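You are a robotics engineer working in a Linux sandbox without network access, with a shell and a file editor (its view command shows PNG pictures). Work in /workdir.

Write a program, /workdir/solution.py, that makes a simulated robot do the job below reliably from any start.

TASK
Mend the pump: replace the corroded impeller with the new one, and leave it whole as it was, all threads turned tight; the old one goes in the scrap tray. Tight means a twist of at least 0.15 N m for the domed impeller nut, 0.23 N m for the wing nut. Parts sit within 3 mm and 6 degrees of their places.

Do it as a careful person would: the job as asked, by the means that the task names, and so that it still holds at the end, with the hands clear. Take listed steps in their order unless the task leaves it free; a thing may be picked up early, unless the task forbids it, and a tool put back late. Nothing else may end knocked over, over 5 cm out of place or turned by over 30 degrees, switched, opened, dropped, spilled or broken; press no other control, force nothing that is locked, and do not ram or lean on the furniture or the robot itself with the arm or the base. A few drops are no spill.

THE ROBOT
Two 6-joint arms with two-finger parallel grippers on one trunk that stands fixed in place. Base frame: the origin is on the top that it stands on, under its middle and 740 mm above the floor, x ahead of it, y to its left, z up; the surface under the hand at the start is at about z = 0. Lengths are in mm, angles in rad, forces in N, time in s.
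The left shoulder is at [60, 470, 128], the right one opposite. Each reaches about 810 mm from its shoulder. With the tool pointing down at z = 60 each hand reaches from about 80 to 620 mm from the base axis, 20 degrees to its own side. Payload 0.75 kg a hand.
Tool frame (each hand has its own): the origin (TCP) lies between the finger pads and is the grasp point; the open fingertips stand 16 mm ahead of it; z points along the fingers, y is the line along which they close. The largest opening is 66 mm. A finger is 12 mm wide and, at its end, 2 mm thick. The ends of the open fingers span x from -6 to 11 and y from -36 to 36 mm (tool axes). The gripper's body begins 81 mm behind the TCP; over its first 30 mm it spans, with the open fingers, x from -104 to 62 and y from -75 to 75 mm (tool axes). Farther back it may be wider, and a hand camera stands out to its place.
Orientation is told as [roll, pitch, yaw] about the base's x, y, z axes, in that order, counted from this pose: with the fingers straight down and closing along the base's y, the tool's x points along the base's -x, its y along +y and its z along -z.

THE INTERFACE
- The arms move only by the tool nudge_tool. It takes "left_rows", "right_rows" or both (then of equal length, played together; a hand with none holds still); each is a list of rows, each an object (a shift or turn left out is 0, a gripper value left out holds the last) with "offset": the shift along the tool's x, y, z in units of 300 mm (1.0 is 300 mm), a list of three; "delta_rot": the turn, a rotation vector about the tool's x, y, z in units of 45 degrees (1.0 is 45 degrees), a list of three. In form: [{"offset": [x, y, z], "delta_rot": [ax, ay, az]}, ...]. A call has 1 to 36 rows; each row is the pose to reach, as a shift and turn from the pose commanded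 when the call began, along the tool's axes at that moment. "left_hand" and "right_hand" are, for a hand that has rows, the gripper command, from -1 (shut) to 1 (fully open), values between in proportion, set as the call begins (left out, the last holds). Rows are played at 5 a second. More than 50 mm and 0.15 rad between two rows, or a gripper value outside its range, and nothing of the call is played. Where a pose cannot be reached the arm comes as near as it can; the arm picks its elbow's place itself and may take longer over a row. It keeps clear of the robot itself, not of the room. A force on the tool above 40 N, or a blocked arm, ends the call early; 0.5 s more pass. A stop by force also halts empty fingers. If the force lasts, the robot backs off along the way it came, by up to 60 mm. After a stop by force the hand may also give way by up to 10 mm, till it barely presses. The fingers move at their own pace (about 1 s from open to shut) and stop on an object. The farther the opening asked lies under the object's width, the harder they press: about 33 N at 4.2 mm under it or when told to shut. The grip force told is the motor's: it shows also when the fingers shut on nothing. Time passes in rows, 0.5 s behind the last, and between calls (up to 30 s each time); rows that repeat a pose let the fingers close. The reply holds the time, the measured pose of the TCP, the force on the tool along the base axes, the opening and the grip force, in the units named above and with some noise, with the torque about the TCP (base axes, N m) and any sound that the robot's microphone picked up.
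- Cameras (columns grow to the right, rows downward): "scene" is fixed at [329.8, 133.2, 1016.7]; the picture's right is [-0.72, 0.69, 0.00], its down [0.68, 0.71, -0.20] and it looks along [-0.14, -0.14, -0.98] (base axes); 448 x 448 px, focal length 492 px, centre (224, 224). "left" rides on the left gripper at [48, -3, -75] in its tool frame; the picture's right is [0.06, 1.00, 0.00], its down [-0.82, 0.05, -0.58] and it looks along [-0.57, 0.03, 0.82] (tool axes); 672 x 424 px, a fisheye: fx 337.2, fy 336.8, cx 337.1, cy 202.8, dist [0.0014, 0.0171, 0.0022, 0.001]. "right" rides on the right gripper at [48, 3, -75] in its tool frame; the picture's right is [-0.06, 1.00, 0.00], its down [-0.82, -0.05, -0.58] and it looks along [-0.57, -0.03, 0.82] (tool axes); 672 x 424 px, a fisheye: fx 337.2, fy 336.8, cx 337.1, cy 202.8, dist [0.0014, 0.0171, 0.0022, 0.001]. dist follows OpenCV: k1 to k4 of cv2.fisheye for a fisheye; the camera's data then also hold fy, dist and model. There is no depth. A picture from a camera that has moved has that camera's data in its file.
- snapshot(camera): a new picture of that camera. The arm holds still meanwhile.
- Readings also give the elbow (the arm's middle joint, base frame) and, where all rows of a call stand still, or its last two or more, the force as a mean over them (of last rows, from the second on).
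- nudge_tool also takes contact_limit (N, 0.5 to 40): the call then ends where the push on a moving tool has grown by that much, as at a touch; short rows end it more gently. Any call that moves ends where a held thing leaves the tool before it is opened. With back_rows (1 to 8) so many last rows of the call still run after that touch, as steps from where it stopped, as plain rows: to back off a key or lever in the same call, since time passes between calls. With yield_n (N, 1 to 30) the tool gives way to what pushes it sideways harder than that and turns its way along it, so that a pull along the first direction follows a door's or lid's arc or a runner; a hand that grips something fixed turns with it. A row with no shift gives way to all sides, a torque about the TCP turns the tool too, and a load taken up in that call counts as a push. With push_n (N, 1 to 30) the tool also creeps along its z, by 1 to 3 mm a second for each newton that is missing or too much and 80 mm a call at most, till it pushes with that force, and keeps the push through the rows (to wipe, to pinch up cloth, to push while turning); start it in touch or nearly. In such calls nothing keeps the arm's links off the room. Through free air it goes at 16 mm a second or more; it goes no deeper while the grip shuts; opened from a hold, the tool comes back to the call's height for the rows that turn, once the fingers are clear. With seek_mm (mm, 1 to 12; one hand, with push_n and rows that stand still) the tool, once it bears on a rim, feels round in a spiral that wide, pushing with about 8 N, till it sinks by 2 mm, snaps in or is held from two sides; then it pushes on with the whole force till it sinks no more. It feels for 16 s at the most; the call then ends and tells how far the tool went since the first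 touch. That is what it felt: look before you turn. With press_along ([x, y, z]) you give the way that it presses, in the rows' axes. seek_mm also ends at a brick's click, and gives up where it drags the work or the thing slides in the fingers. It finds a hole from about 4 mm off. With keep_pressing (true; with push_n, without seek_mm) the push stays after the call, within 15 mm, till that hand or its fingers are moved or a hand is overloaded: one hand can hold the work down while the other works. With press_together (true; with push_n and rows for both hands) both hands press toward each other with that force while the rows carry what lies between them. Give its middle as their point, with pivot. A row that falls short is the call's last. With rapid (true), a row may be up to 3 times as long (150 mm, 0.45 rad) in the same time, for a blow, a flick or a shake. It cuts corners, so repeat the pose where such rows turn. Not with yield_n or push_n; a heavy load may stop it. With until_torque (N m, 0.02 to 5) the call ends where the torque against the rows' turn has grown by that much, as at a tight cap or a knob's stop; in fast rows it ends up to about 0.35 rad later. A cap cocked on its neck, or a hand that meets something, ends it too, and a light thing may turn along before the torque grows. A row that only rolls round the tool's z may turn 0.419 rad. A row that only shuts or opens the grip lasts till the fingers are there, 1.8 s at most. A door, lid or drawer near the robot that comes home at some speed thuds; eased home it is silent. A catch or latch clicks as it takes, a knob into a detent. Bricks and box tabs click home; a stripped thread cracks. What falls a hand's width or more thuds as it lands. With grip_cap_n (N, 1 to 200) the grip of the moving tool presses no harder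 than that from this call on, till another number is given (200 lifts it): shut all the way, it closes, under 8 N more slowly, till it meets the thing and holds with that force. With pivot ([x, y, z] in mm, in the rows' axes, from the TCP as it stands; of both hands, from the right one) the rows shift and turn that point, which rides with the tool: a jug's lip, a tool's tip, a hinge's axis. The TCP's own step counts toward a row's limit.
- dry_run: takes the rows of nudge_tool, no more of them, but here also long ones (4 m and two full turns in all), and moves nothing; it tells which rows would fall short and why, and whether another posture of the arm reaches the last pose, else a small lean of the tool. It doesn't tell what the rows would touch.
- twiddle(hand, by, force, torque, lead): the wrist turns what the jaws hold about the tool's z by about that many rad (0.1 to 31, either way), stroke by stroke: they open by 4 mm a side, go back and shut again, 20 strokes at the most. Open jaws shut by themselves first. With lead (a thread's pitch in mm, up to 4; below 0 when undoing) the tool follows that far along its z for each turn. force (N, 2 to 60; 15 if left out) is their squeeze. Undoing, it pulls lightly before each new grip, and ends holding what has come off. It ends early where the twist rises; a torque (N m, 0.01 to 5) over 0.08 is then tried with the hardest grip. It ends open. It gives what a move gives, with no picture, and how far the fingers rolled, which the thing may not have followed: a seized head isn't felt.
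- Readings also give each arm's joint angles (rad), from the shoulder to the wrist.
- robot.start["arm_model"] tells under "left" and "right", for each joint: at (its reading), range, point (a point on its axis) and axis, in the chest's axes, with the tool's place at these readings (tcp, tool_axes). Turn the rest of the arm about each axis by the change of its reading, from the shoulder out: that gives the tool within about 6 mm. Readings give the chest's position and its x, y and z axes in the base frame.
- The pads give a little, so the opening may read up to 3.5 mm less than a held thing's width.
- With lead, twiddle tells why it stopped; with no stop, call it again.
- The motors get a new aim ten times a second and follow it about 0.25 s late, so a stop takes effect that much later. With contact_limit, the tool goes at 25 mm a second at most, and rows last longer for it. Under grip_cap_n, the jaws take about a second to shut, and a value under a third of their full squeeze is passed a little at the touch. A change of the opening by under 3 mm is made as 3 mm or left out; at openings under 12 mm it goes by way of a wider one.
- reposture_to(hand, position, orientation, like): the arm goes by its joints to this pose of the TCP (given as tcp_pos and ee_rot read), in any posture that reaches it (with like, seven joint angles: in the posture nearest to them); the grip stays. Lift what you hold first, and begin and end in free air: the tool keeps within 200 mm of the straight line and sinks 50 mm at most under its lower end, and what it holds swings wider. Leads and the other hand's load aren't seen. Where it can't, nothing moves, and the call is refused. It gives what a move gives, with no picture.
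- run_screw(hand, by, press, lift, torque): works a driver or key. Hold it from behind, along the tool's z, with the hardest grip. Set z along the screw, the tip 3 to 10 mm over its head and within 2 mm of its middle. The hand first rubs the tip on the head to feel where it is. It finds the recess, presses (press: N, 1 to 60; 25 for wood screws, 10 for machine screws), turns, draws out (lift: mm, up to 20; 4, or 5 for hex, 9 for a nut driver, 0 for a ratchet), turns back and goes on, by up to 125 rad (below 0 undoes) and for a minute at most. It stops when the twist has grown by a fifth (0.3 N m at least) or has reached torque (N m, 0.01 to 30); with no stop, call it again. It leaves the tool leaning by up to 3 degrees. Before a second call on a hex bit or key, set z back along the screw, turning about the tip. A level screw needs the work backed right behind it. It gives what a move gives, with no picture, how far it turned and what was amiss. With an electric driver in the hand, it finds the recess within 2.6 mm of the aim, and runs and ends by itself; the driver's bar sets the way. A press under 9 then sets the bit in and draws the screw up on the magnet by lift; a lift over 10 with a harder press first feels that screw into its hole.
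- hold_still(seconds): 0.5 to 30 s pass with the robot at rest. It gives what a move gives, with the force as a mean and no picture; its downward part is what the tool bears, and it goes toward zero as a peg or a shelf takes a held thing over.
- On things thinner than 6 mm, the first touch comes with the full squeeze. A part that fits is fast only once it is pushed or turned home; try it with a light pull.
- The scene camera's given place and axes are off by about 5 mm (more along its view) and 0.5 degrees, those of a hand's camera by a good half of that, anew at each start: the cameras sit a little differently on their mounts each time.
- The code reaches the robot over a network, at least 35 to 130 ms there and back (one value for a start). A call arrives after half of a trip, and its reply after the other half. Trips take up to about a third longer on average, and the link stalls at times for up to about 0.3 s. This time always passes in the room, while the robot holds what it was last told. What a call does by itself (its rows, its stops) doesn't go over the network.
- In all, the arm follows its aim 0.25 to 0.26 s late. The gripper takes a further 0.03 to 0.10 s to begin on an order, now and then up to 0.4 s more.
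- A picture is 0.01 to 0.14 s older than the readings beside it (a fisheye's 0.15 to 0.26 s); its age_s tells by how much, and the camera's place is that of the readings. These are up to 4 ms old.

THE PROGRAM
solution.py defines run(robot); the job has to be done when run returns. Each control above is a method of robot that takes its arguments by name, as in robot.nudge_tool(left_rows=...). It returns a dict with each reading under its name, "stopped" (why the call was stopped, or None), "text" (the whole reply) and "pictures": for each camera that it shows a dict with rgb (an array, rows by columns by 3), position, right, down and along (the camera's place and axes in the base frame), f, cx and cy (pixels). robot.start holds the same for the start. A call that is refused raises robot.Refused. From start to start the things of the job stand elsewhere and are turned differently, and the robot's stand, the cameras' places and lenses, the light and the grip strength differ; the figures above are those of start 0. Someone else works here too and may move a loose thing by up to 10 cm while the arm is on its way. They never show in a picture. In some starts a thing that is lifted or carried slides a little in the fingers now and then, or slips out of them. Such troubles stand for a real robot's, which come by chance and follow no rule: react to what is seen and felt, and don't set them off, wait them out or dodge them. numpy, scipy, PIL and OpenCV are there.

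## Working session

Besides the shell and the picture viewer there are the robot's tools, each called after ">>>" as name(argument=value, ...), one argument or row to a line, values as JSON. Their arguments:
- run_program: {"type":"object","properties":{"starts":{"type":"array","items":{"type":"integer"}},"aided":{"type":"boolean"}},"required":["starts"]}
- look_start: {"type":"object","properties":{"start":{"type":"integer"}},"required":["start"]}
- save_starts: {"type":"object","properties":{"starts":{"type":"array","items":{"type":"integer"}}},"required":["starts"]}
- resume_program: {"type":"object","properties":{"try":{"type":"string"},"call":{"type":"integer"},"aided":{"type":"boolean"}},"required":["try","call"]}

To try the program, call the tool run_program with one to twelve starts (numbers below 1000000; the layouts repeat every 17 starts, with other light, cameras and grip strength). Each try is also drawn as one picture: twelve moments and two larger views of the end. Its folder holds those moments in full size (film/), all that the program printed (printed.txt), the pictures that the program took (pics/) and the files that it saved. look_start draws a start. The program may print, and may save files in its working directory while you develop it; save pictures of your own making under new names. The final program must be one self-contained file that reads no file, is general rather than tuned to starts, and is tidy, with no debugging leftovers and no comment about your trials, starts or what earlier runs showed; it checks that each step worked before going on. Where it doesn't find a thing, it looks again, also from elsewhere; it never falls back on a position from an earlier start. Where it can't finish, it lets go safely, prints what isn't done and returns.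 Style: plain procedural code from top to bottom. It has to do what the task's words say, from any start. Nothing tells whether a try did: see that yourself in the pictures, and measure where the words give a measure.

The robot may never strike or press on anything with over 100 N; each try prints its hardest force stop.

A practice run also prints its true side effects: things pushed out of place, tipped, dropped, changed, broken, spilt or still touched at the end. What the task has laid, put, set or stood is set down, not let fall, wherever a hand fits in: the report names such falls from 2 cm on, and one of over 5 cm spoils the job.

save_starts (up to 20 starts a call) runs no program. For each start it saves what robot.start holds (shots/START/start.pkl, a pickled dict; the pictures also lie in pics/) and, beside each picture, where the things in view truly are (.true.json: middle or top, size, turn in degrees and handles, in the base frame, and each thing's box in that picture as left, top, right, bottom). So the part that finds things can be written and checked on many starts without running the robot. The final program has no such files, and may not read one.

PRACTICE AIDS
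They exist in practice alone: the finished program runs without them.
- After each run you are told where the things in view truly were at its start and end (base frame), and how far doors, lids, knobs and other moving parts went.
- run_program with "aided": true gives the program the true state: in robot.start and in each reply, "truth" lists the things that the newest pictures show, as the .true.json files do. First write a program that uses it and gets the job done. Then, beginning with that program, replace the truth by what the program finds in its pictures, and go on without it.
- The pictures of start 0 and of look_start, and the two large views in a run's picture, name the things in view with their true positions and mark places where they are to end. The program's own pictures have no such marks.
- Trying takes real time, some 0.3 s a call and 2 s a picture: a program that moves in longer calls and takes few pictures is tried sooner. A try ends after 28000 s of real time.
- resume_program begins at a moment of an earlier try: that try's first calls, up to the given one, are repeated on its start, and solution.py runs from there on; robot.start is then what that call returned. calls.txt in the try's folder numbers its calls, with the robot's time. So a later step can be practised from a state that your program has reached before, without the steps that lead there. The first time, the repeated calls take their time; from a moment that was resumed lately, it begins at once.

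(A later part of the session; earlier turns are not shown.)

```bash
cd /workdir/dev; sed -n 900,1320p main.py
```

```text
    pic = look(part.hand)
    if norm(gap(held, part.held)[3:]) > 0.3:
        raise Mishap(f'the {part.name} has slid in the fingers')
    return pic


def set_down(part, T):
    """Stand the held part at T, by touch, and see that it stands there."""
    hand = part.hand
    hover(part, T, 14)
    move(hand, raised(T, 4) @ inv(part.held), 6)
    press(hand, 4.5)
    if abs(where(part)[2, 3] - T[2, 3]) > 6:
        raise Mishap('it does not come to stand')
    release(part)
    if not see_loose(look(hand), part, wide=T[2, 2] < 0.995):
        hunt(part)


def put_aside(part, hands):
    """Set the held part down on a free piece of bench that these hands can reach."""
    T = target_now(part, free_spot(part, hands))
    if T is None:
        raise Failed(f'the {part.name} cannot be set down')
    bare, taken = shows(hover(part, T, 60), 'bare', bulk((*T[:2, 3], part.room - 12, 0)))
    if bare < 0.7 and len(taken) > 8:
        S.clutter = np.vstack([S.clutter, taken + [0, 0, 40]])
        raise Mishap('its place on the bench is taken')
    set_down(part, T)


def plan_aside(part, hand, taker, rough):
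    """The plan by which this hand can take the part to a free piece of bench that the taker reaches too."""
    try:
        return plan(part, hand, free_spot(part, {hand, taker}), rough)
    except Failed:
        return None, np.inf


def plan_drag(part):
    """The hand, its pose with the shut fingertips on the part's middle, and the shift that best draws the part into the open."""
    p, edges = middle(part), apply(part.T, part.shape.edges[:, :3])
    p[2] = edges[np.argsort(norm(edges[:, :2] - p[:2], axis=1))[:len(edges) // 4], 2].max()
    points, walls = obstacles(part, *[nut for nut in (*S.wings, S.dome) if not nut.mounted]), tall_clutter()
    fences = surroundings(part, part.T)
    fences, spot, shifts = cKDTree(fences[fences[:, 2] < p[2] + 15, :2]), free_spot(part, [S.main]), []
    for shift in arc(O, 70, 0, 24)[:, :3]:
        room = fences.query(p[:2] + np.outer(np.linspace(0, 1, 8), shift[:2]))[0]
        if room.min() > room[0] - 5 and room[-1] > room[0] + 10:
            shifts.append((norm(p + shift - spot) / 40 - np.minimum(room, 70).mean() / 5, shift))
    poses = [(hand, downward(p, yaw) @ frame(R=rot([0, tilt, 0])) @ frame([-3.5, 0, -16.3]))
             for hand in HANDS for yaw in np.arange(24) * PI / 12 for tilt in np.arange(-5, 6) * 0.2]
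    best, least = None, np.inf
    for cost, hand, T in sorted(((unease(hand, T, 0, points, walls), hand, T) for hand, T in poses), key=lambda option: option[0])[:60]:
        for more, shift in shifts:
            if cost + more < least and all(clearance(frame(s * shift) @ T, 0, points) > 2 for s in np.linspace(0, 1, 6)):
                if all(within_reach(hand, pose) for pose in (T, backed(T, 40), frame(shift) @ T)):
                    best, least = (hand, T, shift), cost + more
    if best is None:
        lose(part, 'lies where no hand can get at it')
    return best


def drag_out(part):
    """Draw a part that cannot be gripped where it lies away from its neighbours."""
    (hand, T, shift), p = plan_drag(part), middle(part)
    travel(hand, backed(T, 30), 0)
    see_loose(look(hand), part)
    T = frame(middle(part) - p) @ T
    move(hand, backed(T, 5), 6)
    part.T, part.lost = frame(shift) @ part.T, True
    move(hand, raised(T, -7), 3, free=False)
    move(hand, frame(shift) @ raised(T, -7), 5, free=False)
    move(hand, backed(tool(hand), 40), 5, free=False)


def fetch(part, spot, hands=HANDS):
    """Get the part into one of these hands so that it can be brought to the spot or, with none, to its seat,
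    by way of the bench if need be; gives its pose there."""
    taker = S.main if S.main in hands else hands[0]
    for tries in range(12):
        if part.hand:
            target = target_now(part, spot) if part.hand in hands else None
            if target is not None:
                return target
            put_aside(part, {part.hand, taker})
        if part.lost:
            hunt(part)
        if part.mounted and part.threaded:
            unscrew(part)
            continue
        ways = [(hand, *plan(part, hand, spot)) for hand in hands]
        for rough in (False, True)[:1 + part.threaded]:
            if not any(hold for _, hold, _ in ways):
                ways = [(hand, *plan_aside(part, hand, taker, rough)) for hand in HANDS]
        hand, hold, _ = min(ways, key=lambda way: way[2] + (way[0] != taker) * (1 + 8 * tries))
        if hold is None:
            drag_out(part)
            continue
        hold.cost += 2
        take(part, hand, hold)
        hold.cost -= 2
    raise Failed(f'the {part.name} cannot be brought to its place')


def look_from_beside(hand, over):
    """The held casing hides the pump from the pose `over`, so look from one side after another until it is made out."""
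    aside = (shoulder(hand) - pump_pose()[:3, 3]) * [1, 1, 0]
    for a in (0, 0.6, -0.6, 1.2, -1.2):
        T = frame(rot([0, 0, a]) @ aside * 135 / norm(aside)) @ over
        path = way_to(hand, T)
        if path and clear_way(hand, path[-1:], obstacles()):
            travel(hand, T)
            if see_pump(look(hand)):
                return


def line_up(part, goal, z):
    """Bring the held part over its seat, its foot at the height z; goal(z) gives the tool's pose by what is known so far."""
    hand = part.hand
    if part is S.casing:
        look_from_beside(hand, goal(z + 18))
    for above in (12, 3):
        travel(hand, goal(z + above))
        see_pump(look(hand))
        if askew(part, part.held):
            raise Mishap(f'the {part.name} has slid in the fingers')
    move(hand, goal(z), 4)
    trim(hand, goal(z), 2.5, part.held[:3, 3])


# ---------------------------------------------------------------- threads

def nut_pose(part, yaw):
    return downward(apply(where(part), [0, 0, part.pinch + PAD]), yaw)


def see_wings(pic, part, turns):
    """Find which way a wing nut on its stud is turned, of about these turns from how it was thought to be."""
    fit = fit_near(pic, part.shape, [swung(where(part), a) for a in turns], 12, [1.5, 1.5, 2, 0.015, 0.015, 0.1])
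    if fit.score < 0.35:
        raise Mishap('its wings cannot be made out')
    part.turn = heading(fit.pose) - heading(seat(part))
    return heading(fit.pose)


def sweep(part, wings=None):
    """The lower yaw of a half turn over a nut that the wrist can make, as near along its wings as may be."""
    hand, points = S.main, obstacles(pump=False)
    ways = [(yaw, 0) for yaw in np.arange(24) * PI / 12] if wings is None else [
        (wings + k * PI + off, off) for k in (0, 1) for off in np.arange(-4, 5) * 0.06]
    options = []
    for low, off in ways:
        wound = abs(wrap(S.arms[hand].q[5] - spin(hand) * (low + PI / 2 - heading(tool(hand)))))
        room = min(clearance(downward(apply(seat(part), [0, 0, 19]), low + a), part.opening, points) for a in np.linspace(0, PI, 7))
        options.append((100 * (wound + PI / 2 > 2.95) + 0.01 * (30 - room) ** 2 + 3 * abs(off) + 0.3 * wound, low))
    return min(options)[1]


def regrip(part, low, angle):
    """Open, roll to this angle of the sweep, centre the hand on the nut if it has strayed, and shut."""
    hand = S.main
    roll(hand, wrap(heading(tool(hand)) - low - PI / 2) + PI / 2 - angle, wait=3, opening=part.opening)
    goal = nut_pose(part, low + angle)
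    if norm(apply(tool(hand), [0, 0, PAD]) - apply(goal, [0, 0, PAD])) > 1.5:
        trim(hand, goal, 1.0)
    shut_on(hand, part.width, over=8)


def lag(part, low):
    """How far a wing nut's wings have strayed from the ends of the sweep."""
    return 0.0 if part is S.dome else np.clip(wrap(heading(where(part)) - low, PI), -0.1, 0.1)


def stroke(part, angle, step=0.39, **options):
    """Turn the gripped nut along its thread; gives the twist felt at the end."""
    before = heading(tool(S.main))
    reply = roll(S.main, angle, PITCH, step, **options)
    if reply[S.main + '_width'] < 10:
        raise Mishap('the fingers slid off the nut')
    part.left -= angle
    part.turn += heading(tool(S.main)) - before
    return reply[S.main + '_torque'][2] * np.sign(angle)


def comes_away(hand):
    """Pull lightly: whether the gripped nut follows."""
    free = urge(hand, tool(hand), 3)
    if not free:
        relax(hand)
    return free


def unscrew(part):
    """Take a nut off its thread; it ends in the hand."""
    hand, winged = S.main, part is not S.dome
    travel(hand, raised(nut_pose(part, bearing(hand, seat(part)[:3, 3]) + 0.6), 45), part.opening)
    pic = look(hand)
    see_pump(pic)
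    if part.left > THREAD - 2 * PI and not back_on_pump(pic, part):
        lose(part, 'is no longer on its thread')
    low = sweep(part, see_wings(pic, part, np.arange(0, PI, 0.18)) if winged else None)
    travel(hand, raised(nut_pose(part, low), 28))
    if not see_pump(look(hand)):
        raise Mishap('the pump cannot be made out')
    move(hand, nut_pose(part, low), 7)
    trim(hand, nut_pose(part, low), 1.0)
    if winged:
        shut_on(hand, part.width)
        stroke(part, -1.2, 0.12)
        angle = wrap(see_wings(look(hand), part, np.arange(-5, 2) * 0.14) - low - 1, PI) + 1
        regrip(part, low, np.clip(angle, 0, 1.5))
        stroke(part, np.clip(angle, 0, 1.5) - PI)
        part.left -= 1.2 - angle
    else:
        for tries in range(10):
            regrip(part, low, 0)
            if stroke(part, -0.36) < 0.13 and tries:
                break
            part.left -= 0.2
    while part.left < THREAD + 8 * PI:
        regrip(part, low, 0)
        stroke(part, lag(part, low) - PI)
        if part.left > THREAD - 1 and comes_away(hand):
            move(hand, raised(tool(hand), 10), 3, free=False)
            return take_over(part, hand, tool(hand) @ inv(grasp(part.pinch, 0, heading(tool(hand)) - heading(where(part)))))
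    raise Failed(f'the {part.name} does not come off')


def run_down(part, low, step, rise):
    """Turn a nut in, in these steps near its seat, until the twist has risen by so much; gives the twist of the free thread."""
    idle, angle = [], 0.0
    while part.left > -3 * PI:
        if angle < 0.05:
            regrip(part, low, PI)
            angle = PI + lag(part, low)
        turn = min(angle, max(part.left - 0.5, step))
        twist_felt = stroke(part, turn, until_torque=0.35) if turn > step else stroke(part, turn, step)
        angle -= turn
        if len(idle) > 2 and twist_felt > np.median(idle) + rise:
            if part.left > 2 * PI:
                raise Mishap('it binds before its seat')
            return np.median(idle)
        if turn > step:
            idle.append(twist_felt)
    raise Mishap('it does not come to bear')


def tighten_dome(part, low, idle):
    """The round nut slips in the fingers, so it gets their full twist in short strokes, each from a new grip."""
    firm = 0
    for tries in range(10):
        regrip(part, low, 1.0)
        firm += stroke(part, 0.36) > idle + 0.16
        if firm >= 3 and tries >= 3:
            return
    if not firm:
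        print('The domed nut slips in the fingers and may not be tight enough.')


# ---------------------------------------------------------------- the job

def lay_aside(part):
    if part.lost:
        hunt(part)
    if part.mounted or part.hand or not in_the_open(part, part.T):
        fetch(part, free_spot(part, [S.main]), [S.main])
        put_aside(part, [S.main])


def over_the_wall(hand, goal):
    """Come down beside the tray and go in level to the goal, so that the load never hangs high over it."""
    start, points = tool(hand), obstacles(S.tray)
    shifts = loop(corners(-107, 107, -97, 97), 0, 7)[:, :3] @ S.tray.T[:3, :3].T
    beside = [frame(shift) @ goal for shift in shifts] * bool(norm(gap(start, goal)[:2]) > 90)
    for T in sorted(beside, key=lambda T: norm(gap(start, T)[:2])):
        down = off_axis(T[:3, 3]) > 112 and way_to(hand, T)
        across = down and route(hand, goal, 25, T, down[-1])
        if across and clear_way(hand, down[-1:] + across, points):
            travel(hand, T)
            return move(hand, goal, 25)


def check_tray(pic):
    if shows(pic, 'bare', arc(S.tray.T[:2, 3], 55, 4, 60)[:, :3])[0] > 0.25:
        S.tray.lost = True
        raise Mishap('the tray is not where it was')


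def scrap(part):
    """Set the part down in the tray, and see that it lies there."""
    if S.tray.lost:
        hunt(S.tray)
    floor = np.array([*S.tray.T[:2, 3], 4])
    hand = min(HANDS, key=lambda hand: norm(shoulder(hand) - floor))
    T = fetch(part, floor, [hand])
    over_the_wall(hand, raised(T, 41) @ inv(part.held))
    check_tray(hover(part, T, 38))
    set_down(part, T)
    check_tray(look(hand))
    if (np.abs(apply(inv(S.tray.T), middle(part))[:2]) > [55, 45]).any():
        raise Mishap('it has missed the tray')


def push_on(part):
    """Slide the impeller over its key, or the casing over its studs, down to the seat."""
    fetch(part, None)
    hand = part.hand
    for x, y, turn in ((0, 0, 0), (0, 0, 0), (0.7, 0, 0.06), (-0.7, 0, -0.06), (0, 0.7, -0.12), (0, -0.7, 0.12)):
        offset = upright([x, y, 0], turn if part is S.new else 0.1 * turn)
        goal = lambda z: at_height(seat(part), z) @ offset @ inv(part.held)
        line_up(part, goal, STUD_TOP + 4)
        if part is S.new:
            move(hand, goal(129), 4)
            trim(hand, goal(129), 2.5, part.held[:3, 3])
        press(hand, 7)
        look(hand)
        if where(part)[2, 3] < part.seat[2] + 4.5:
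            break
        move(hand, at_height(tool(hand), goal(STUD_TOP + 10)[2, 3]), 4, free=False)
    else:
        put_aside(part, {hand, S.main})
        part.lost = True
        raise Mishap('it does not go down to its seat')
    release(part)
    if not seen_seated(part, hand):
        part.lost = True
        raise Mishap('it does not sit on its seat')


def screw_on(part):
    """Start a nut on its thread, run it down and tighten it."""
    hand = S.main
    fetch(part, None, [hand])
    low = sweep(part)
    for x, y in ((0, 0), (0, 0), (0.8, 0), (-0.8, 0), (0, 0.8), (0, -0.8)):
        goal = lambda z: downward([*seat(part)[:2, 3], z], low + PI) @ frame([x, y, 0] - part.held[:3, 3])
        line_up(part, goal, STUD_TOP + 4)
        press(hand, 5)
        roll(hand, PI, PITCH, 0.2)
        relax(hand)
        if not comes_away(hand):
            break
        move(hand, raised(tool(hand), 14), 4, free=False)
    else:
        put_aside(part, [hand])
        part.lost = True
        raise Mishap('it does not catch the thread')
    part.turn = heading(where(part)) - heading(seat(part))
    part.hand, part.mounted, part.left = None, True, THREAD - PI
    if part is S.dome:
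        tighten_dome(part, low, run_down(part, low, 0.4, 0.12))
    else:
        run_down(part, low, 0.12, 0.36)
    part.left = 0.0
    relax(hand, 4, opening=part.opening)
    move(hand, raised(tool(hand), 32), 10)
    if not seen_seated(part, hand):
        raise Mishap('it does not sit on its seat')
    part.left = 0.0


def back_off():
    """After a mishap: open the empty hands and rise clear. A load that is stuck fast is let go."""
    for hand in HANDS:
        part, z = load(hand), tool(hand)[2, 3]
        rise = min(50, level(part) - z)
        if rise > 5:
            if not part:
                relax(hand, 4, opening=max(41, S.now[hand + '_width'] + 12))
            force = move(hand, raised(tool(hand), rise), 6, free=False)[hand + '_wrist_force'][2]
            if part and force < -15 and tool(hand)[2, 3] < z + rise / 2:
                relax(hand, 2)
                lose(part, 'is stuck')


def persist(step, *arguments):
    """Do a step, over again after each mishap."""
    for tries in range(12):
        try:
            if tries:
                back_off()
            return step(*arguments)
        except (Mishap, ValueError, S.robot.Refused) as mishap:
            print(f'Mishap: {mishap}.')
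    raise Failed('it went wrong too often')


def clear_away():
    """Set down whatever is still held and take both hands out of the way."""
    for hand in HANDS:
        if load(hand):
            put_aside(load(hand), [hand])
    back_off()
    for hand in HANDS:
        travel(hand, home(hand))


def run(robot):
    wake(robot)
    list_things()
    steps = [('find the pump, the new impeller and the scrap tray', survey)]
    steps += [(f'take the {part.name} off', lay_aside, part) for part in (*S.wings, S.casing, S.dome)]
    steps += [('put the corroded impeller in the scrap tray', scrap, S.old), ('fit the new impeller', push_on, S.new),
              ('screw the domed nut on', screw_on, S.dome), ('put the casing back', push_on, S.casing)]
    steps += [('screw a wing nut on', screw_on, nut) for nut in S.wings]
    try:
        while steps:
            persist(*steps[0][1:])
            steps.pop(0)
            S.scenes[1:] = [persist(overview)]
        print('The pump is mended.')
    except Exception as trouble:
        print(f'Stopped: {trouble}. Not done: ' + '; '.join(step[0] for step in steps) + '.')
        try:
            persist(clear_away)
        except Exception:
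            print('The hands could not be taken clear.')
```

```bash
cd /workdir/dev; cat lg.sh; ls ../runs/102_start423; W=220 ./lg.sh 102_start423 585 612 2>&1 | head -80
```

```text
#!/bin/sh
# lg.sh run from to [grep -v pattern]
awk -v a=$2 -v b=$3 '$1>=a && $1<=b' /workdir/runs/$1/log.txt | sed -E "s/\{'stopped.*\} \|/|/; s/  +/ /g" | grep -v "stops so far\|TRUTH \(pump\|twenty\|scrap\)\|free_spot\|${4:-zzzz}" | cut -c1-${W:-170}
calls.txt
film
film.png
fits.pkl
log.txt
pics
pics.pkl
printed.txt
replies.pkl
solution.py
states.pkl
 587 1010.4 - trim left [241.7 341.3 19.4] yaw -119.7 lean 0.0 1.00 => None | miss [-0.2 -0.3 0.6 -0.3 -0. 0.4]
 588 1010.4 TRUTH wing nut (240.0, 340.0, 11.0, 61.0, 0)
 588 1011.9 - shut_on left 15.70 2.50 => None l [242.1 341.2 19.2] yaw -120.1 lean 0.2 q6 -1.46 F [-1.9, 0.8, 0.7] T [0.02, 0.04, 0.02] w 15.6 g 33.4
 589 1011.9 fit WING_NUT pic589 score 0.52 n 154 [242.2 341.1 0.8] yaw 61.7 lean 0.8 off [ 0.2 -0.4 0.7 0.7 0.5 1.3]
 589 1011.9 fit WING_NUT pic589 score 0.51 n 151 [242. 341.2 0.6] yaw 61.5 lean 2.1 off 
 590 1011.9 TRUTH wing nut (240.0, 341.0, 57.0, 61.0, 0)
 590 1013.9 - target_now wing nut None => [161.5 13.1 127. ] yaw 59.8 lean 0.0 
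 590 1013.9 - sweep wing nut => 4.19 
 590 1013.9 > line_up wing nut <lambda> 142.00
 591 1013.9 TRUTH wing nut (31.0, 134.0, 11.0, 120.0, 0)
 591 1013.9 TRUTH wing nut (265.0, 115.0, 180.0, -118.0, 1)
 592 1022.5 TRUTH wing nut (165.0, 13.0, 158.0, -118.0, 2)
 592 1026.5 - travel left [161.4 13. 172.1] yaw 60.0 lean 0.0 => None | l [166.1 12.8 166.4] yaw 60.8 lean 1.3 q6 2.42 F [0.4, -2.1, 0.7] T [0.01, 0.03, 0.02] w 15.5 g 32.9
 593 1026.5 fit WING_NUT pic593 score 0.68 n 154 [166.3 13.2 148.5] yaw -117.2 lean 2.1 off [-0. 0.1 0.2 -0.7 0.1 0.2]
 593 1026.5 fit WING_NUT pic593 score 0.68 n 156 [166.2 13.3 148.5] yaw -117.2 lean 2.2 off 
 593 1026.5 fit pump pic593 score 0.62 n 203 [161.7 71. 0.7] yaw -90.1 lean 0.2 off [-0.2 -0.4 0.7 0.2 -0.1 0.2]
 594 1026.5 TRUTH wing nut (161.0, 13.0, 159.0, -119.0, 1)
 594 1027.9 - travel left [161.4 13.1 162.9] yaw 60.0 lean 0.0 => None | l [162.2 13.4 166.4] yaw 60.2 lean 0.4 q6 2.42 F [0.5, -3.4, 0.3] T [0.03, 0.01, 0.01] w 15.5 g 33.3
 595 1027.9 TRUTH wing nut (31.0, 134.0, 11.0, 120.0, 0)
 595 1027.9 TRUTH wing nut (160.0, 13.0, 159.0, -119.0, 1)
 595 1027.9 fit WING_NUT pic595 score 0.66 n 155 [161.8 13.3 148.9] yaw -119.0 lean 1.0 off [ 0.2 -0.2 0.4 0.5 -0.1 -1.1]
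 595 1027.9 fit WING_NUT pic595 score 0.68 n 152 [161.8 13.1 148.8] yaw -119.0 lean 1.4 off 
 595 1027.9 fit pump pic595 score 0.62 n 202 [161.5 70.5 -0.4] yaw -90.2 lean 0.3 off [ 0.3 -0.7 -0.4 0.3 -0.2 0. ]
 596 1027.9 TRUTH wing nut (160.0, 14.0, 155.0, -119.0, 1)
 597 1029.7 TRUTH wing nut (159.0, 14.0, 154.0, -119.0, 1)
 598 1030.7 TRUTH wing nut (31.0, 134.0, 11.0, 120.0, 0)
 598 1030.7 TRUTH wing nut (159.0, 14.0, 152.0, -119.0, 1)
 599 1031.6 TRUTH wing nut (159.0, 13.0, 152.0, -119.0, 1)
 599 1032.6 - trim left [161.5 13.5 159.5] yaw 60.0 lean 0.0 2.50 [ 0.1 0.1 17.5] => None | miss [ 0.3 0. -0.2 0.5 0.1 0. ]
 599 1032.6 < line_up => None [ 0. -0.3 15.2] yaw -28.9 lean 0.9
 600 1032.6 TRUTH wing nut (159.0, 13.0, 148.0, -119.0, 1)
 601 1034.1 TRUTH wing nut (31.0, 134.0, 11.0, 120.0, 0)
 601 1034.1 TRUTH wing nut (160.0, 12.0, 147.0, -119.0, 1)
 601 1034.1 !! stopped in row 3 (left hand): the force on the tool passed its limit at 40 N (the readings are from after the stop); the commanded pose is now the measured one ['stopped in row 3 (left hand): the force on 
 601 1035.2 PRINT Mishap: stopped in row 3 (left hand): the force on the tool passed its limit at 40 N (the readings are from after the stop); the commanded pose is now the measured one.
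 601 1035.2 > back_off
 602 1035.2 TRUTH wing nut (160.0, 12.0, 179.0, -119.0, 1)
 602 1037.4 - target_now wing nut None => [161.3 13.4 127. ] yaw -120.2 lean 0.0 
 602 1037.4 - sweep wing nut => 3.40 
 602 1037.4 > line_up wing nut <lambda> 142.00
 603 1037.4 TRUTH wing nut (160.0, 13.0, 162.0, -164.0, 0)
 603 1041.2 - travel left [161.5 13.4 171.5] yaw 15.0 lean 0.0 => None | l [161.2 13.7 169.6] yaw 15.2 lean 0.1 q6 1.63 F [0.3, 0.2, 0.2] T [-0.02, -0.02, 0.03] w 15.5 g 33.1
 604 1041.2 TRUTH wing nut (31.0, 134.0, 11.0, 120.0, 0)
 604 1041.2 fit WING_NUT pic604 score 0.68 n 154 [160.9 13.6 152.1] yaw -163.6 lean 0.6 off [ 0.2 0.2 0.4 -0.6 -0.2 0.3]
 604 1041.2 fit WING_NUT pic604 score 0.68 n 154 [160.8 13.6 152.2] yaw -163.6 lean 0.8 off 
 604 1041.2 fit pump pic604 score 0.63 n 195 [161.8 72. 0.4] yaw -90.2 lean 0.1 off [-0.7 0. 0.4 0.1 -0. 0. ]
 605 1041.2 TRUTH wing nut (160.0, 13.0, 155.0, -164.0, 0)
 605 1042.5 - travel left [161.7 13.6 162.1] yaw 15.0 lean 0.0 => None | l [161. 14. 162.8] yaw 14.8 lean 0.2 q6 1.62 F [-0.5, 0.0, 1.2] T [-0.01, 0.01, 0.0] w 15.5 g 32.4
 606 1042.5 fit WING_NUT pic606 score 0.68 n 155 [160.8 14. 145.8] yaw -163.9 lean 1.0 off [ 0. 0. 0.1 -0.5 0. 0.1]
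 606 1042.5 fit WING_NUT pic606 score 0.68 n 156 [160.9 14.1 145.6] yaw -163.9 lean 1.2 off 
 606 1042.5 fit pump pic606 score 0.60 n 189 [161.9 71.6 0.1] yaw -90.2 lean 0.1 off [-0.3 0.1 0.1 0.1 -0.1 0. ]
 607 1042.5 TRUTH wing nut (159.0, 13.0, 151.0, -164.0, 0)
 608 1043.9 TRUTH wing nut (160.0, 12.0, 151.0, -164.0, 0)
 608 1044.9 - trim left [161.7 13.6 158.9] yaw 15.0 lean 0.0 2.50 [ 0.4 0.1 16.9] => None | miss [ 0.3 0.3 0.2 0.1 -0. 0.2]
 608 1044.9 < line_up => None [ 0.4 -0.3 14.8] yaw -73.7 lean 0.7
 609 1044.9 TRUTH wing nut (31.0, 134.0, 11.0, 120.0, 0)
 609 1044.9 TRUTH wing nut (160.0, 12.0, 146.0, -164.0, 0)
 610 1046.4 TRUTH wing nut (160.0, 12.0, 145.0, -164.0, 0)
 610 1048.0 - press left 5 => None | l [161.3 13. 153. ] yaw 14.9 lean 0.3 q6 1.62 F [-0.3, -0.2, 9.1] T [0.19, 0.15, 0.02] w 15.5 g 32.7
 611 1048.0 TRUTH wing nut (160.0, 12.0, 145.0, 16.0, 0)
 612 1051.7 TRUTH wing nut (31.0, 134.0, 11.0, 120.0, 0)
```

```bash
cd /workdir; grep -n -i "mishap" runs/102_start4*/printed.txt | cut -c1-200
```

```text
runs/102_start412/printed.txt:1:[346] Mishap: the domed nut is not where it was.
runs/102_start412/printed.txt:2:[354] Mishap: left hand out of reach, approached as far as the arm can.
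runs/102_start418/printed.txt:1:[354] Mishap: the domed nut is not where it was.
runs/102_start420/printed.txt:1:[495] Mishap: the wing nut has slipped out of the fingers.
runs/102_start422/printed.txt:1:[350] Mishap: the domed nut is not where it was.
runs/102_start422/printed.txt:2:[363] Mishap: the domed nut is not where it was.
runs/102_start423/printed.txt:1:[346] Mishap: the new impeller has slid in the fingers.
runs/102_start423/printed.txt:2:[395] Mishap: the domed nut is not where it was.
runs/102_start423/printed.txt:3:[575] Mishap: the wing nut has slipped out of the fingers.
runs/102_start423/printed.txt:4:[601] Mishap: stopped in row 3 (left hand): the force on the tool passed its limit at 40 N (the readings are from after the stop); the commanded pose is now the measure
```

```bash
cd /workdir/dev; W=200 ./lg.sh 102_start412 340 372 "TRUTH \(wing\|casing\|corroded\|new\)" | head -90
```

```text
 340 640.7 - travel left [309.8 399.5 320. ] yaw -0.0 lean 0.0 => None | l [310.6 399.8 319.2] yaw -0.1 lean 0.2 q6 0.26 F [-1.9, 0.3, -1.2] T [0.03, 0.02, -0.03] w 34.5 g 0.0
 341 645.1 - travel right [ 310.2 -399.5 320. ] yaw -0.0 lean 0.0 => None | r [ 308.4 -401.5 323.1] yaw -0.0 lean 1.4 q6 0.25 F [-1.3, -0.1, -2.2] T [0.02, -0.01, -0.02] w 42.1 g 0.0
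 342 645.1 ======== step 7 screw_on domed nut cpu 41
 342 645.1 - plan domed nut left None => [ns, 0.98] 
 342 645.1 > take domed nut left ns
 343 651.8 - travel left [169.9 278.5 70.7] yaw -120.4 lean 0.0 35 => None | l [172.1 276.8 72.6] yaw -121.4 lean 0.8 q6 -1.06 F [0.9, 1.5, 1.0] T [0.03, 0.0, 0.0] w 34.5 g 0.1
 344 651.8 fit WING_NUT pic344 score 0.69 n 194 [247.7 239.5 -0.3] yaw -120.7 lean 0.5 off [ 0.2 -1.5 -1.1 0.4 0.1 -1. ]
 344 651.8 fit WING_NUT pic344 score 0.00 n 0 [231.4 340.8 -0.3] yaw -90.4 lean 0.0 off [ 0. -0. -0. -0. -0. 0.]
 344 651.8 fit IMPELLER pic344 score 0.00 n 0 [ 215.5 -253.8 4.9] yaw -149.8 lean 0.0 off [-0. -0. 0. 0. -0. 0.]
 344 651.8 fit DOMED_NUT pic344 score 0.52 n 120 [169.8 278.3 1.3] yaw -60.4 lean 0.5 off [ 0.1 -0.3 0.3 0.5 -0.2 0. ]
 344 651.8 fit DOMED_NUT pic344 score 0.52 n 120 [169.8 278.3 1.3] yaw -0.0 lean 0.6 off [-0.2 -0.3 0.4 -0. -0.6 0. ]
 344 651.8 fit DOMED_NUT pic344 score 0.33 n 124 [164.5 287.1 10.5] yaw 41.2 lean 89.3 off 
 344 651.8 fit DOMED_NUT pic344 score 0.24 n 121 [173.2 281.6 19.6] yaw 180.0 lean 0.4 off [ 3.3 -3. 1.4 -0.3 0.1 0. ]
 344 651.8 - see_loose pic344 domed nut => True 
 345 651.8 TRUTH domed impeller nut (174.0, 363.0, 10.0, -56.0, 0)
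 345 654.0 - travel left [169.7 278.3 37.1] yaw -120.4 lean 0.0 35 => None | l [169.7 278. 36.5] yaw -120.2 lean 0.2 q6 -1.05 F [-1.0, -0.8, 0.9] T [0.02, -0.02, -0.02] w 34.5 g 0.0
 346 654.0 fit WING_NUT pic346 score 0.66 n 195 [248.3 238.8 -1.3] yaw -120.4 lean 0.4 off [ 0.4 -0.7 -2.1 0.4 0.1 -0.7]
 346 654.0 fit WING_NUT pic346 score 0.00 n 0 [231.4 340.8 -0.3] yaw -90.4 lean 0.0 off [-0. 0. 0. 0. 0. -0.]
 346 654.0 fit IMPELLER pic346 score 0.00 n 0 [ 215.5 -253.8 4.9] yaw -149.8 lean 0.0 off [ 0. -0. 0. -0. 0. -0.]
 346 654.0 fit DOMED_NUT pic346 score 0.04 n 100 [159.7 276.1 5.1] yaw -60.4 lean 0.1 off [-3. -9.8 3.8 0.1 0. -0. ]
 346 654.0 - see_loose pic346 domed nut => False 
 346 654.0 PRINT Mishap: the domed nut is not where it was.
 346 654.0 > back_off
 348 658.5 > hunt domed nut
 349 664.4 - travel left [309.8 399.5 320. ] yaw -0.0 lean 0.0 => None | l [309.9 400.3 319.4] yaw -0.1 lean 1.3 q6 0.25 F [-1.6, 0.0, -2.0] T [-0.02, 0.01, -0.02] w 46.5 g 0.0
 350 665.3 - travel right [ 310.2 -399.5 320. ] yaw -0.0 lean 0.0 => None | r [ 310.7 -397.9 318.8] yaw -0.1 lean 0.1 q6 0.27 F [-0.1, -1.0, 0.6] T [0.03, -0.05, 0.02] w 42.1 g 0.2
 351 665.3 - newcomers domed nut => [] 
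 352 668.9 - travel left [161.8 249.3 225. ] yaw 74.8 lean 0.0 66 => None | l [160.6 249. 224.5] yaw 74.7 lean 1.2 q6 2.46 F [0.9, -0.7, 0.6] T [0.01, 0.02, -0.05] w 65.5 g 0.0
 353 668.9 fit WING_NUT pic353 score 0.72 n 201 [245.9 239.3 -0.3] yaw -121.6 lean 0.2 off [ 1.3 -3. -1.1 0. 0.2 -1.9]
 353 668.9 fit WING_NUT pic353 score 0.73 n 186 [229.2 340.5 -1.1] yaw -91.2 lean 0.7 off [ 0.3 -2.3 -0.8 0.7 0.1 -0.8]
 353 668.9 fit IMPELLER pic353 score 0.00 n 0 [ 215.5 -253.8 4.9] yaw -149.8 lean 0.0 off [-0. -0. 0. -0. 0. 0.]
 353 668.9 fit DOMED_NUT pic353 score 0.11 n 121 [ 80.3 251.3 -2.9] yaw 0.0 lean 0.5 off [12.8 -6.7 -2.9 -0.3 0.4 -0. ]
 353 668.9 fit DOMED_NUT pic353 score 0.31 n 127 [ 79.7 270.8 9.7] yaw -57.4 lean 88.6 off 
 353 668.9 fit DOMED_NUT pic353 score 0.11 n 122 [ 80.5 252.3 17.1] yaw -180.0 lean 0.4 off [12.8 5.7 2.9 -0.2 -0.3 -0. ]
 353 668.9 fit DOMED_NUT pic353 score 0.59 n 116 [173.6 364.5 -0.9] yaw -0.0 lean 0.2 off [ 0.9 -2.2 -0.9 0.2 0.1 -0. ]
 353 668.9 fit DOMED_NUT pic353 score 0.60 n 109 [171.2 371.7 7.3] yaw 12.5 lean 89.6 off 
 353 668.9 fit DOMED_NUT pic353 score 0.47 n 138 [173.4 362.2 17.2] yaw -180.0 lean 0.3 off [ 0.7 4.4 2.8 -0.1 -0.3 -0. ]
 353 668.9 - find domed nut [pic353] [169.7 278.3 11.3] 200 => True 
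 353 668.9 > inspect domed nut
 354 674.4 PRINT Mishap: left hand out of reach, approached as far as the arm can.
 354 674.4 > back_off
 356 678.8 > hunt domed nut
 357 681.6 - travel left [309.8 399.5 320. ] yaw -0.0 lean 0.0 => None | l [307.8 399.5 314.2] yaw 0.0 lean 0.9 q6 0.27 F [-2.0, 0.2, -1.2] T [0.0, 0.0, 0.05] w 46.5 g 0.0
 358 682.6 - travel right [ 310.2 -399.5 320. ] yaw -0.0 lean 0.0 => None | r [ 309.4 -400.6 322.1] yaw 0.3 lean 0.1 q6 0.26 F [-0.6, -0.1, -1.0] T [-0.02, -0.02, -0.01] w 42.1 g 0.1
 359 682.6 - newcomers domed nut => [] 
 360 686.8 - travel left [174.7 334.4 225. ] yaw 92.1 lean 0.0 66 => None | l [173.5 334.9 227.9] yaw 91.6 lean 0.7 q6 2.47 F [-0.5, 0.2, 1.2] T [0.01, 0.01, 0.01] w 65.5 g 0.1
 361 686.8 fit WING_NUT pic361 score 0.00 n 0 [249.1 238.9 0.9] yaw -119.7 lean 0.0 off [-0. -0. -0. -0. -0. -0.]
 361 686.8 fit WING_NUT pic361 score 0.78 n 180 [229.2 339.4 -1.4] yaw -92.1 lean 0.1 off [ 1.3 -2.2 -1.1 0.1 -0.1 -1.7]
 361 686.8 fit IMPELLER pic361 score 0.00 n 0 [ 215.5 -253.8 4.9] yaw -149.8 lean 0.0 off [-0. -0. 0. 0. -0. 0.]
 361 686.8 fit DOMED_NUT pic361 score 0.27 n 122 [ 50.6 287.2 -0.8] yaw 0.0 lean 0.5 off [ 1.7 2. -0.8 -0.5 0. 0. ]
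 361 686.8 fit DOMED_NUT pic361 score 0.39 n 128 [ 57.2 296.2 6.6] yaw -7.1 lean 89.6 off 
 361 686.8 fit DOMED_NUT pic361 score 0.40 n 134 [ 53.9 286. 18.5] yaw -180.0 lean 0.3 off [ 5. -0.7 1.5 0.2 -0.1 -0. ]
 361 686.8 fit DOMED_NUT pic361 score 0.47 n 121 [174.1 363.3 -0. ] yaw -0.0 lean 0.6 off [ 1.1 -1.5 -0. -0.6 -0.1 0. ]
 361 686.8 fit DOMED_NUT pic361 score 0.48 n 142 [175. 355.8 7.5] yaw 176.7 lean 89.9 off 
 361 686.8 fit DOMED_NUT pic361 score 0.45 n 106 [173.9 358.6 17.6] yaw 180.0 lean 0.1 off [ 1. 6.4 2.4 -0.1 0. 0. ]
 361 686.8 - find domed nut [pic361] [173.6 364.4 9.1] 200 => True 
 361 686.8 > inspect domed nut
 362 694.4 - travel left [174.1 363.4 68. ] yaw -30.0 lean 0.0 35 => None | l [175.8 363.3 67.1] yaw -29.7 lean 0.4 q6 0.21 F [-0.2, 0.5, 0.5] T [0.0, 0.0, -0.01] w 34.5 g 0.1
 363 694.4 fit WING_NUT pic363 score 0.00 n 0 [249.1 238.9 0.9] yaw -119.7 lean 0.0 off [-0. -0. 0. 0. -0. 0.]
 363 694.4 fit WING_NUT pic363 score 0.68 n 196 [230.8 340. -1.5] yaw -91.5 lean 0.8 off [ 0.7 -0.7 -1.2 0.7 -0.3 -1. ]
 363 694.4 fit IMPELLER pic363 score 0.00 n 0 [ 215.5 -253.8 4.9] yaw -149.8 lean 0.0 off [-0. -0. 0. 0. 0. 0.]
 363 694.4 fit DOMED_NUT pic363 score 0.57 n 120 [174.6 364.3 -0.5] yaw -0.0 lean 0.5 off [ 0.6 0.9 -0.4 0.2 0.4 -0. ]
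 363 694.4 fit DOMED_NUT pic363 score 0.57 n 120 [174.6 364.3 -0.5] yaw -0.0 lean 0.5 off [ 0.6 0.9 -0.4 0.3 0.4 0. ]
 363 694.4 fit DOMED_NUT pic363 score 0.34 n 123 [175.6 372.7 9.5] yaw 160.5 lean 89.8 off 
 363 694.4 fit DOMED_NUT pic363 score 0.27 n 120 [170.5 365.3 15.9] yaw 180.0 lean 0.3 off [-3.7 -1.8 4.1 -0.2 -0.2 0. ]
 363 694.4 - see_loose pic363 domed nut => True 
 363 694.4 - plan domed nut left None => [ns, 0.98] 
 363 694.4 > take domed nut left ns
 364 696.3 - travel left [174.7 364.2 69.3] yaw -30.0 lean 0.0 35 => None | l [175.3 363.8 70.6] yaw -29.7 lean 0.6 q6 0.22 F [1.8, -1.0, 0.2] T [0.02, -0.03, 0.02] w 34.5 g 0.1
 365 696.3 fit WING_NUT pic365 score 0.00 n 0 [249.1 238.9 0.9] yaw -119.7 lean 0.0 off [-0. 0. -0. -0. -0. -0.]
 365 696.3 fit WING_NUT pic365 score 0.70 n 195 [231.5 339.6 -1.3] yaw -91.3 lean 0.7 off [ 1.1 0. -1. 0.7 -0.2 -0.9]
 365 696.3 fit IMPELLER pic365 score 0.00 n 0 [ 215.5 -253.8 4.9] yaw -149.8 lean 0.0 off [-0. -0. 0. -0. 0. 0.]
 365 696.3 fit DOMED_NUT pic365 score 0.53 n 120 [175.2 364.1 0.4] yaw -0.0 lean 0.4 off [ 0.5 -0.1 0.9 0.2 0.4 0. ]
 365 696.3 fit DOMED_NUT pic365 score 0.53 n 120 [175.2 364.1 0.5] yaw -0.0 lean 0.4 off [ 0.5 -0.1 0.9 0.2 0.4 -0. ]
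 365 696.3 fit DOMED_NUT pic365 score 0.30 n 123 [174.8 372. 9.2] yaw -9.4 lean 89.6 off 
 365 696.3 fit DOMED_NUT pic365 score 0.26 n 120 [170.6 364.9 17.7] yaw -180.0 lean 0.3 off [-4.1 -0.6 1.9 -0.2 -0.2 0. ]
 365 696.3 - see_loose pic365 domed nut => True 
 366 698.5 - travel left [175.2 364.1 36.2] yaw -30.0 lean 0.0 35 => None | l [176.2 363.7 34.4] yaw -29.9 lean 0.1 q6 0.21 F [1.3, 0.2, 0.3] T [0.03, 0.03, 0.02] w 34.5 g 0.0
 367 698.5 fit WING_NUT pic367 score 0.00 n 0 [249.1 238.9 0.9] yaw -119.7 lean 0.0 off [-0. 0. -0. -0. -0. 0.]
 367 698.5 fit WING_NUT pic367 score 0.67 n 198 [232. 339.8 -1.3] yaw -91.2 lean 0.3 off [ 1. 0.5 -1. 0.3 0.1 -0.8]
 367 698.5 fit IMPELLER pic367 score 0.00 n 0 [ 215.5 -253.8 4.9] yaw -149.8 lean 0.0 off [-0. -0. 0. 0. 0. 0.]
 367 698.5 fit DOMED_NUT pic367 score 0.51 n 114 [174.9 364.4 1.5] yaw -0.0 lean 0.2 off [-0.3 0.3 1. -0. 0.2 -0. ]
 367 698.5 - see_loose pic367 domed nut => True 
 372 704.2 - trim left [174.9 364.4 21.3] yaw -30.0 lean 0.0 1.00 => None | miss [-0.4 -0.5 -0.5 -0.1 0.2 -0. ]
```

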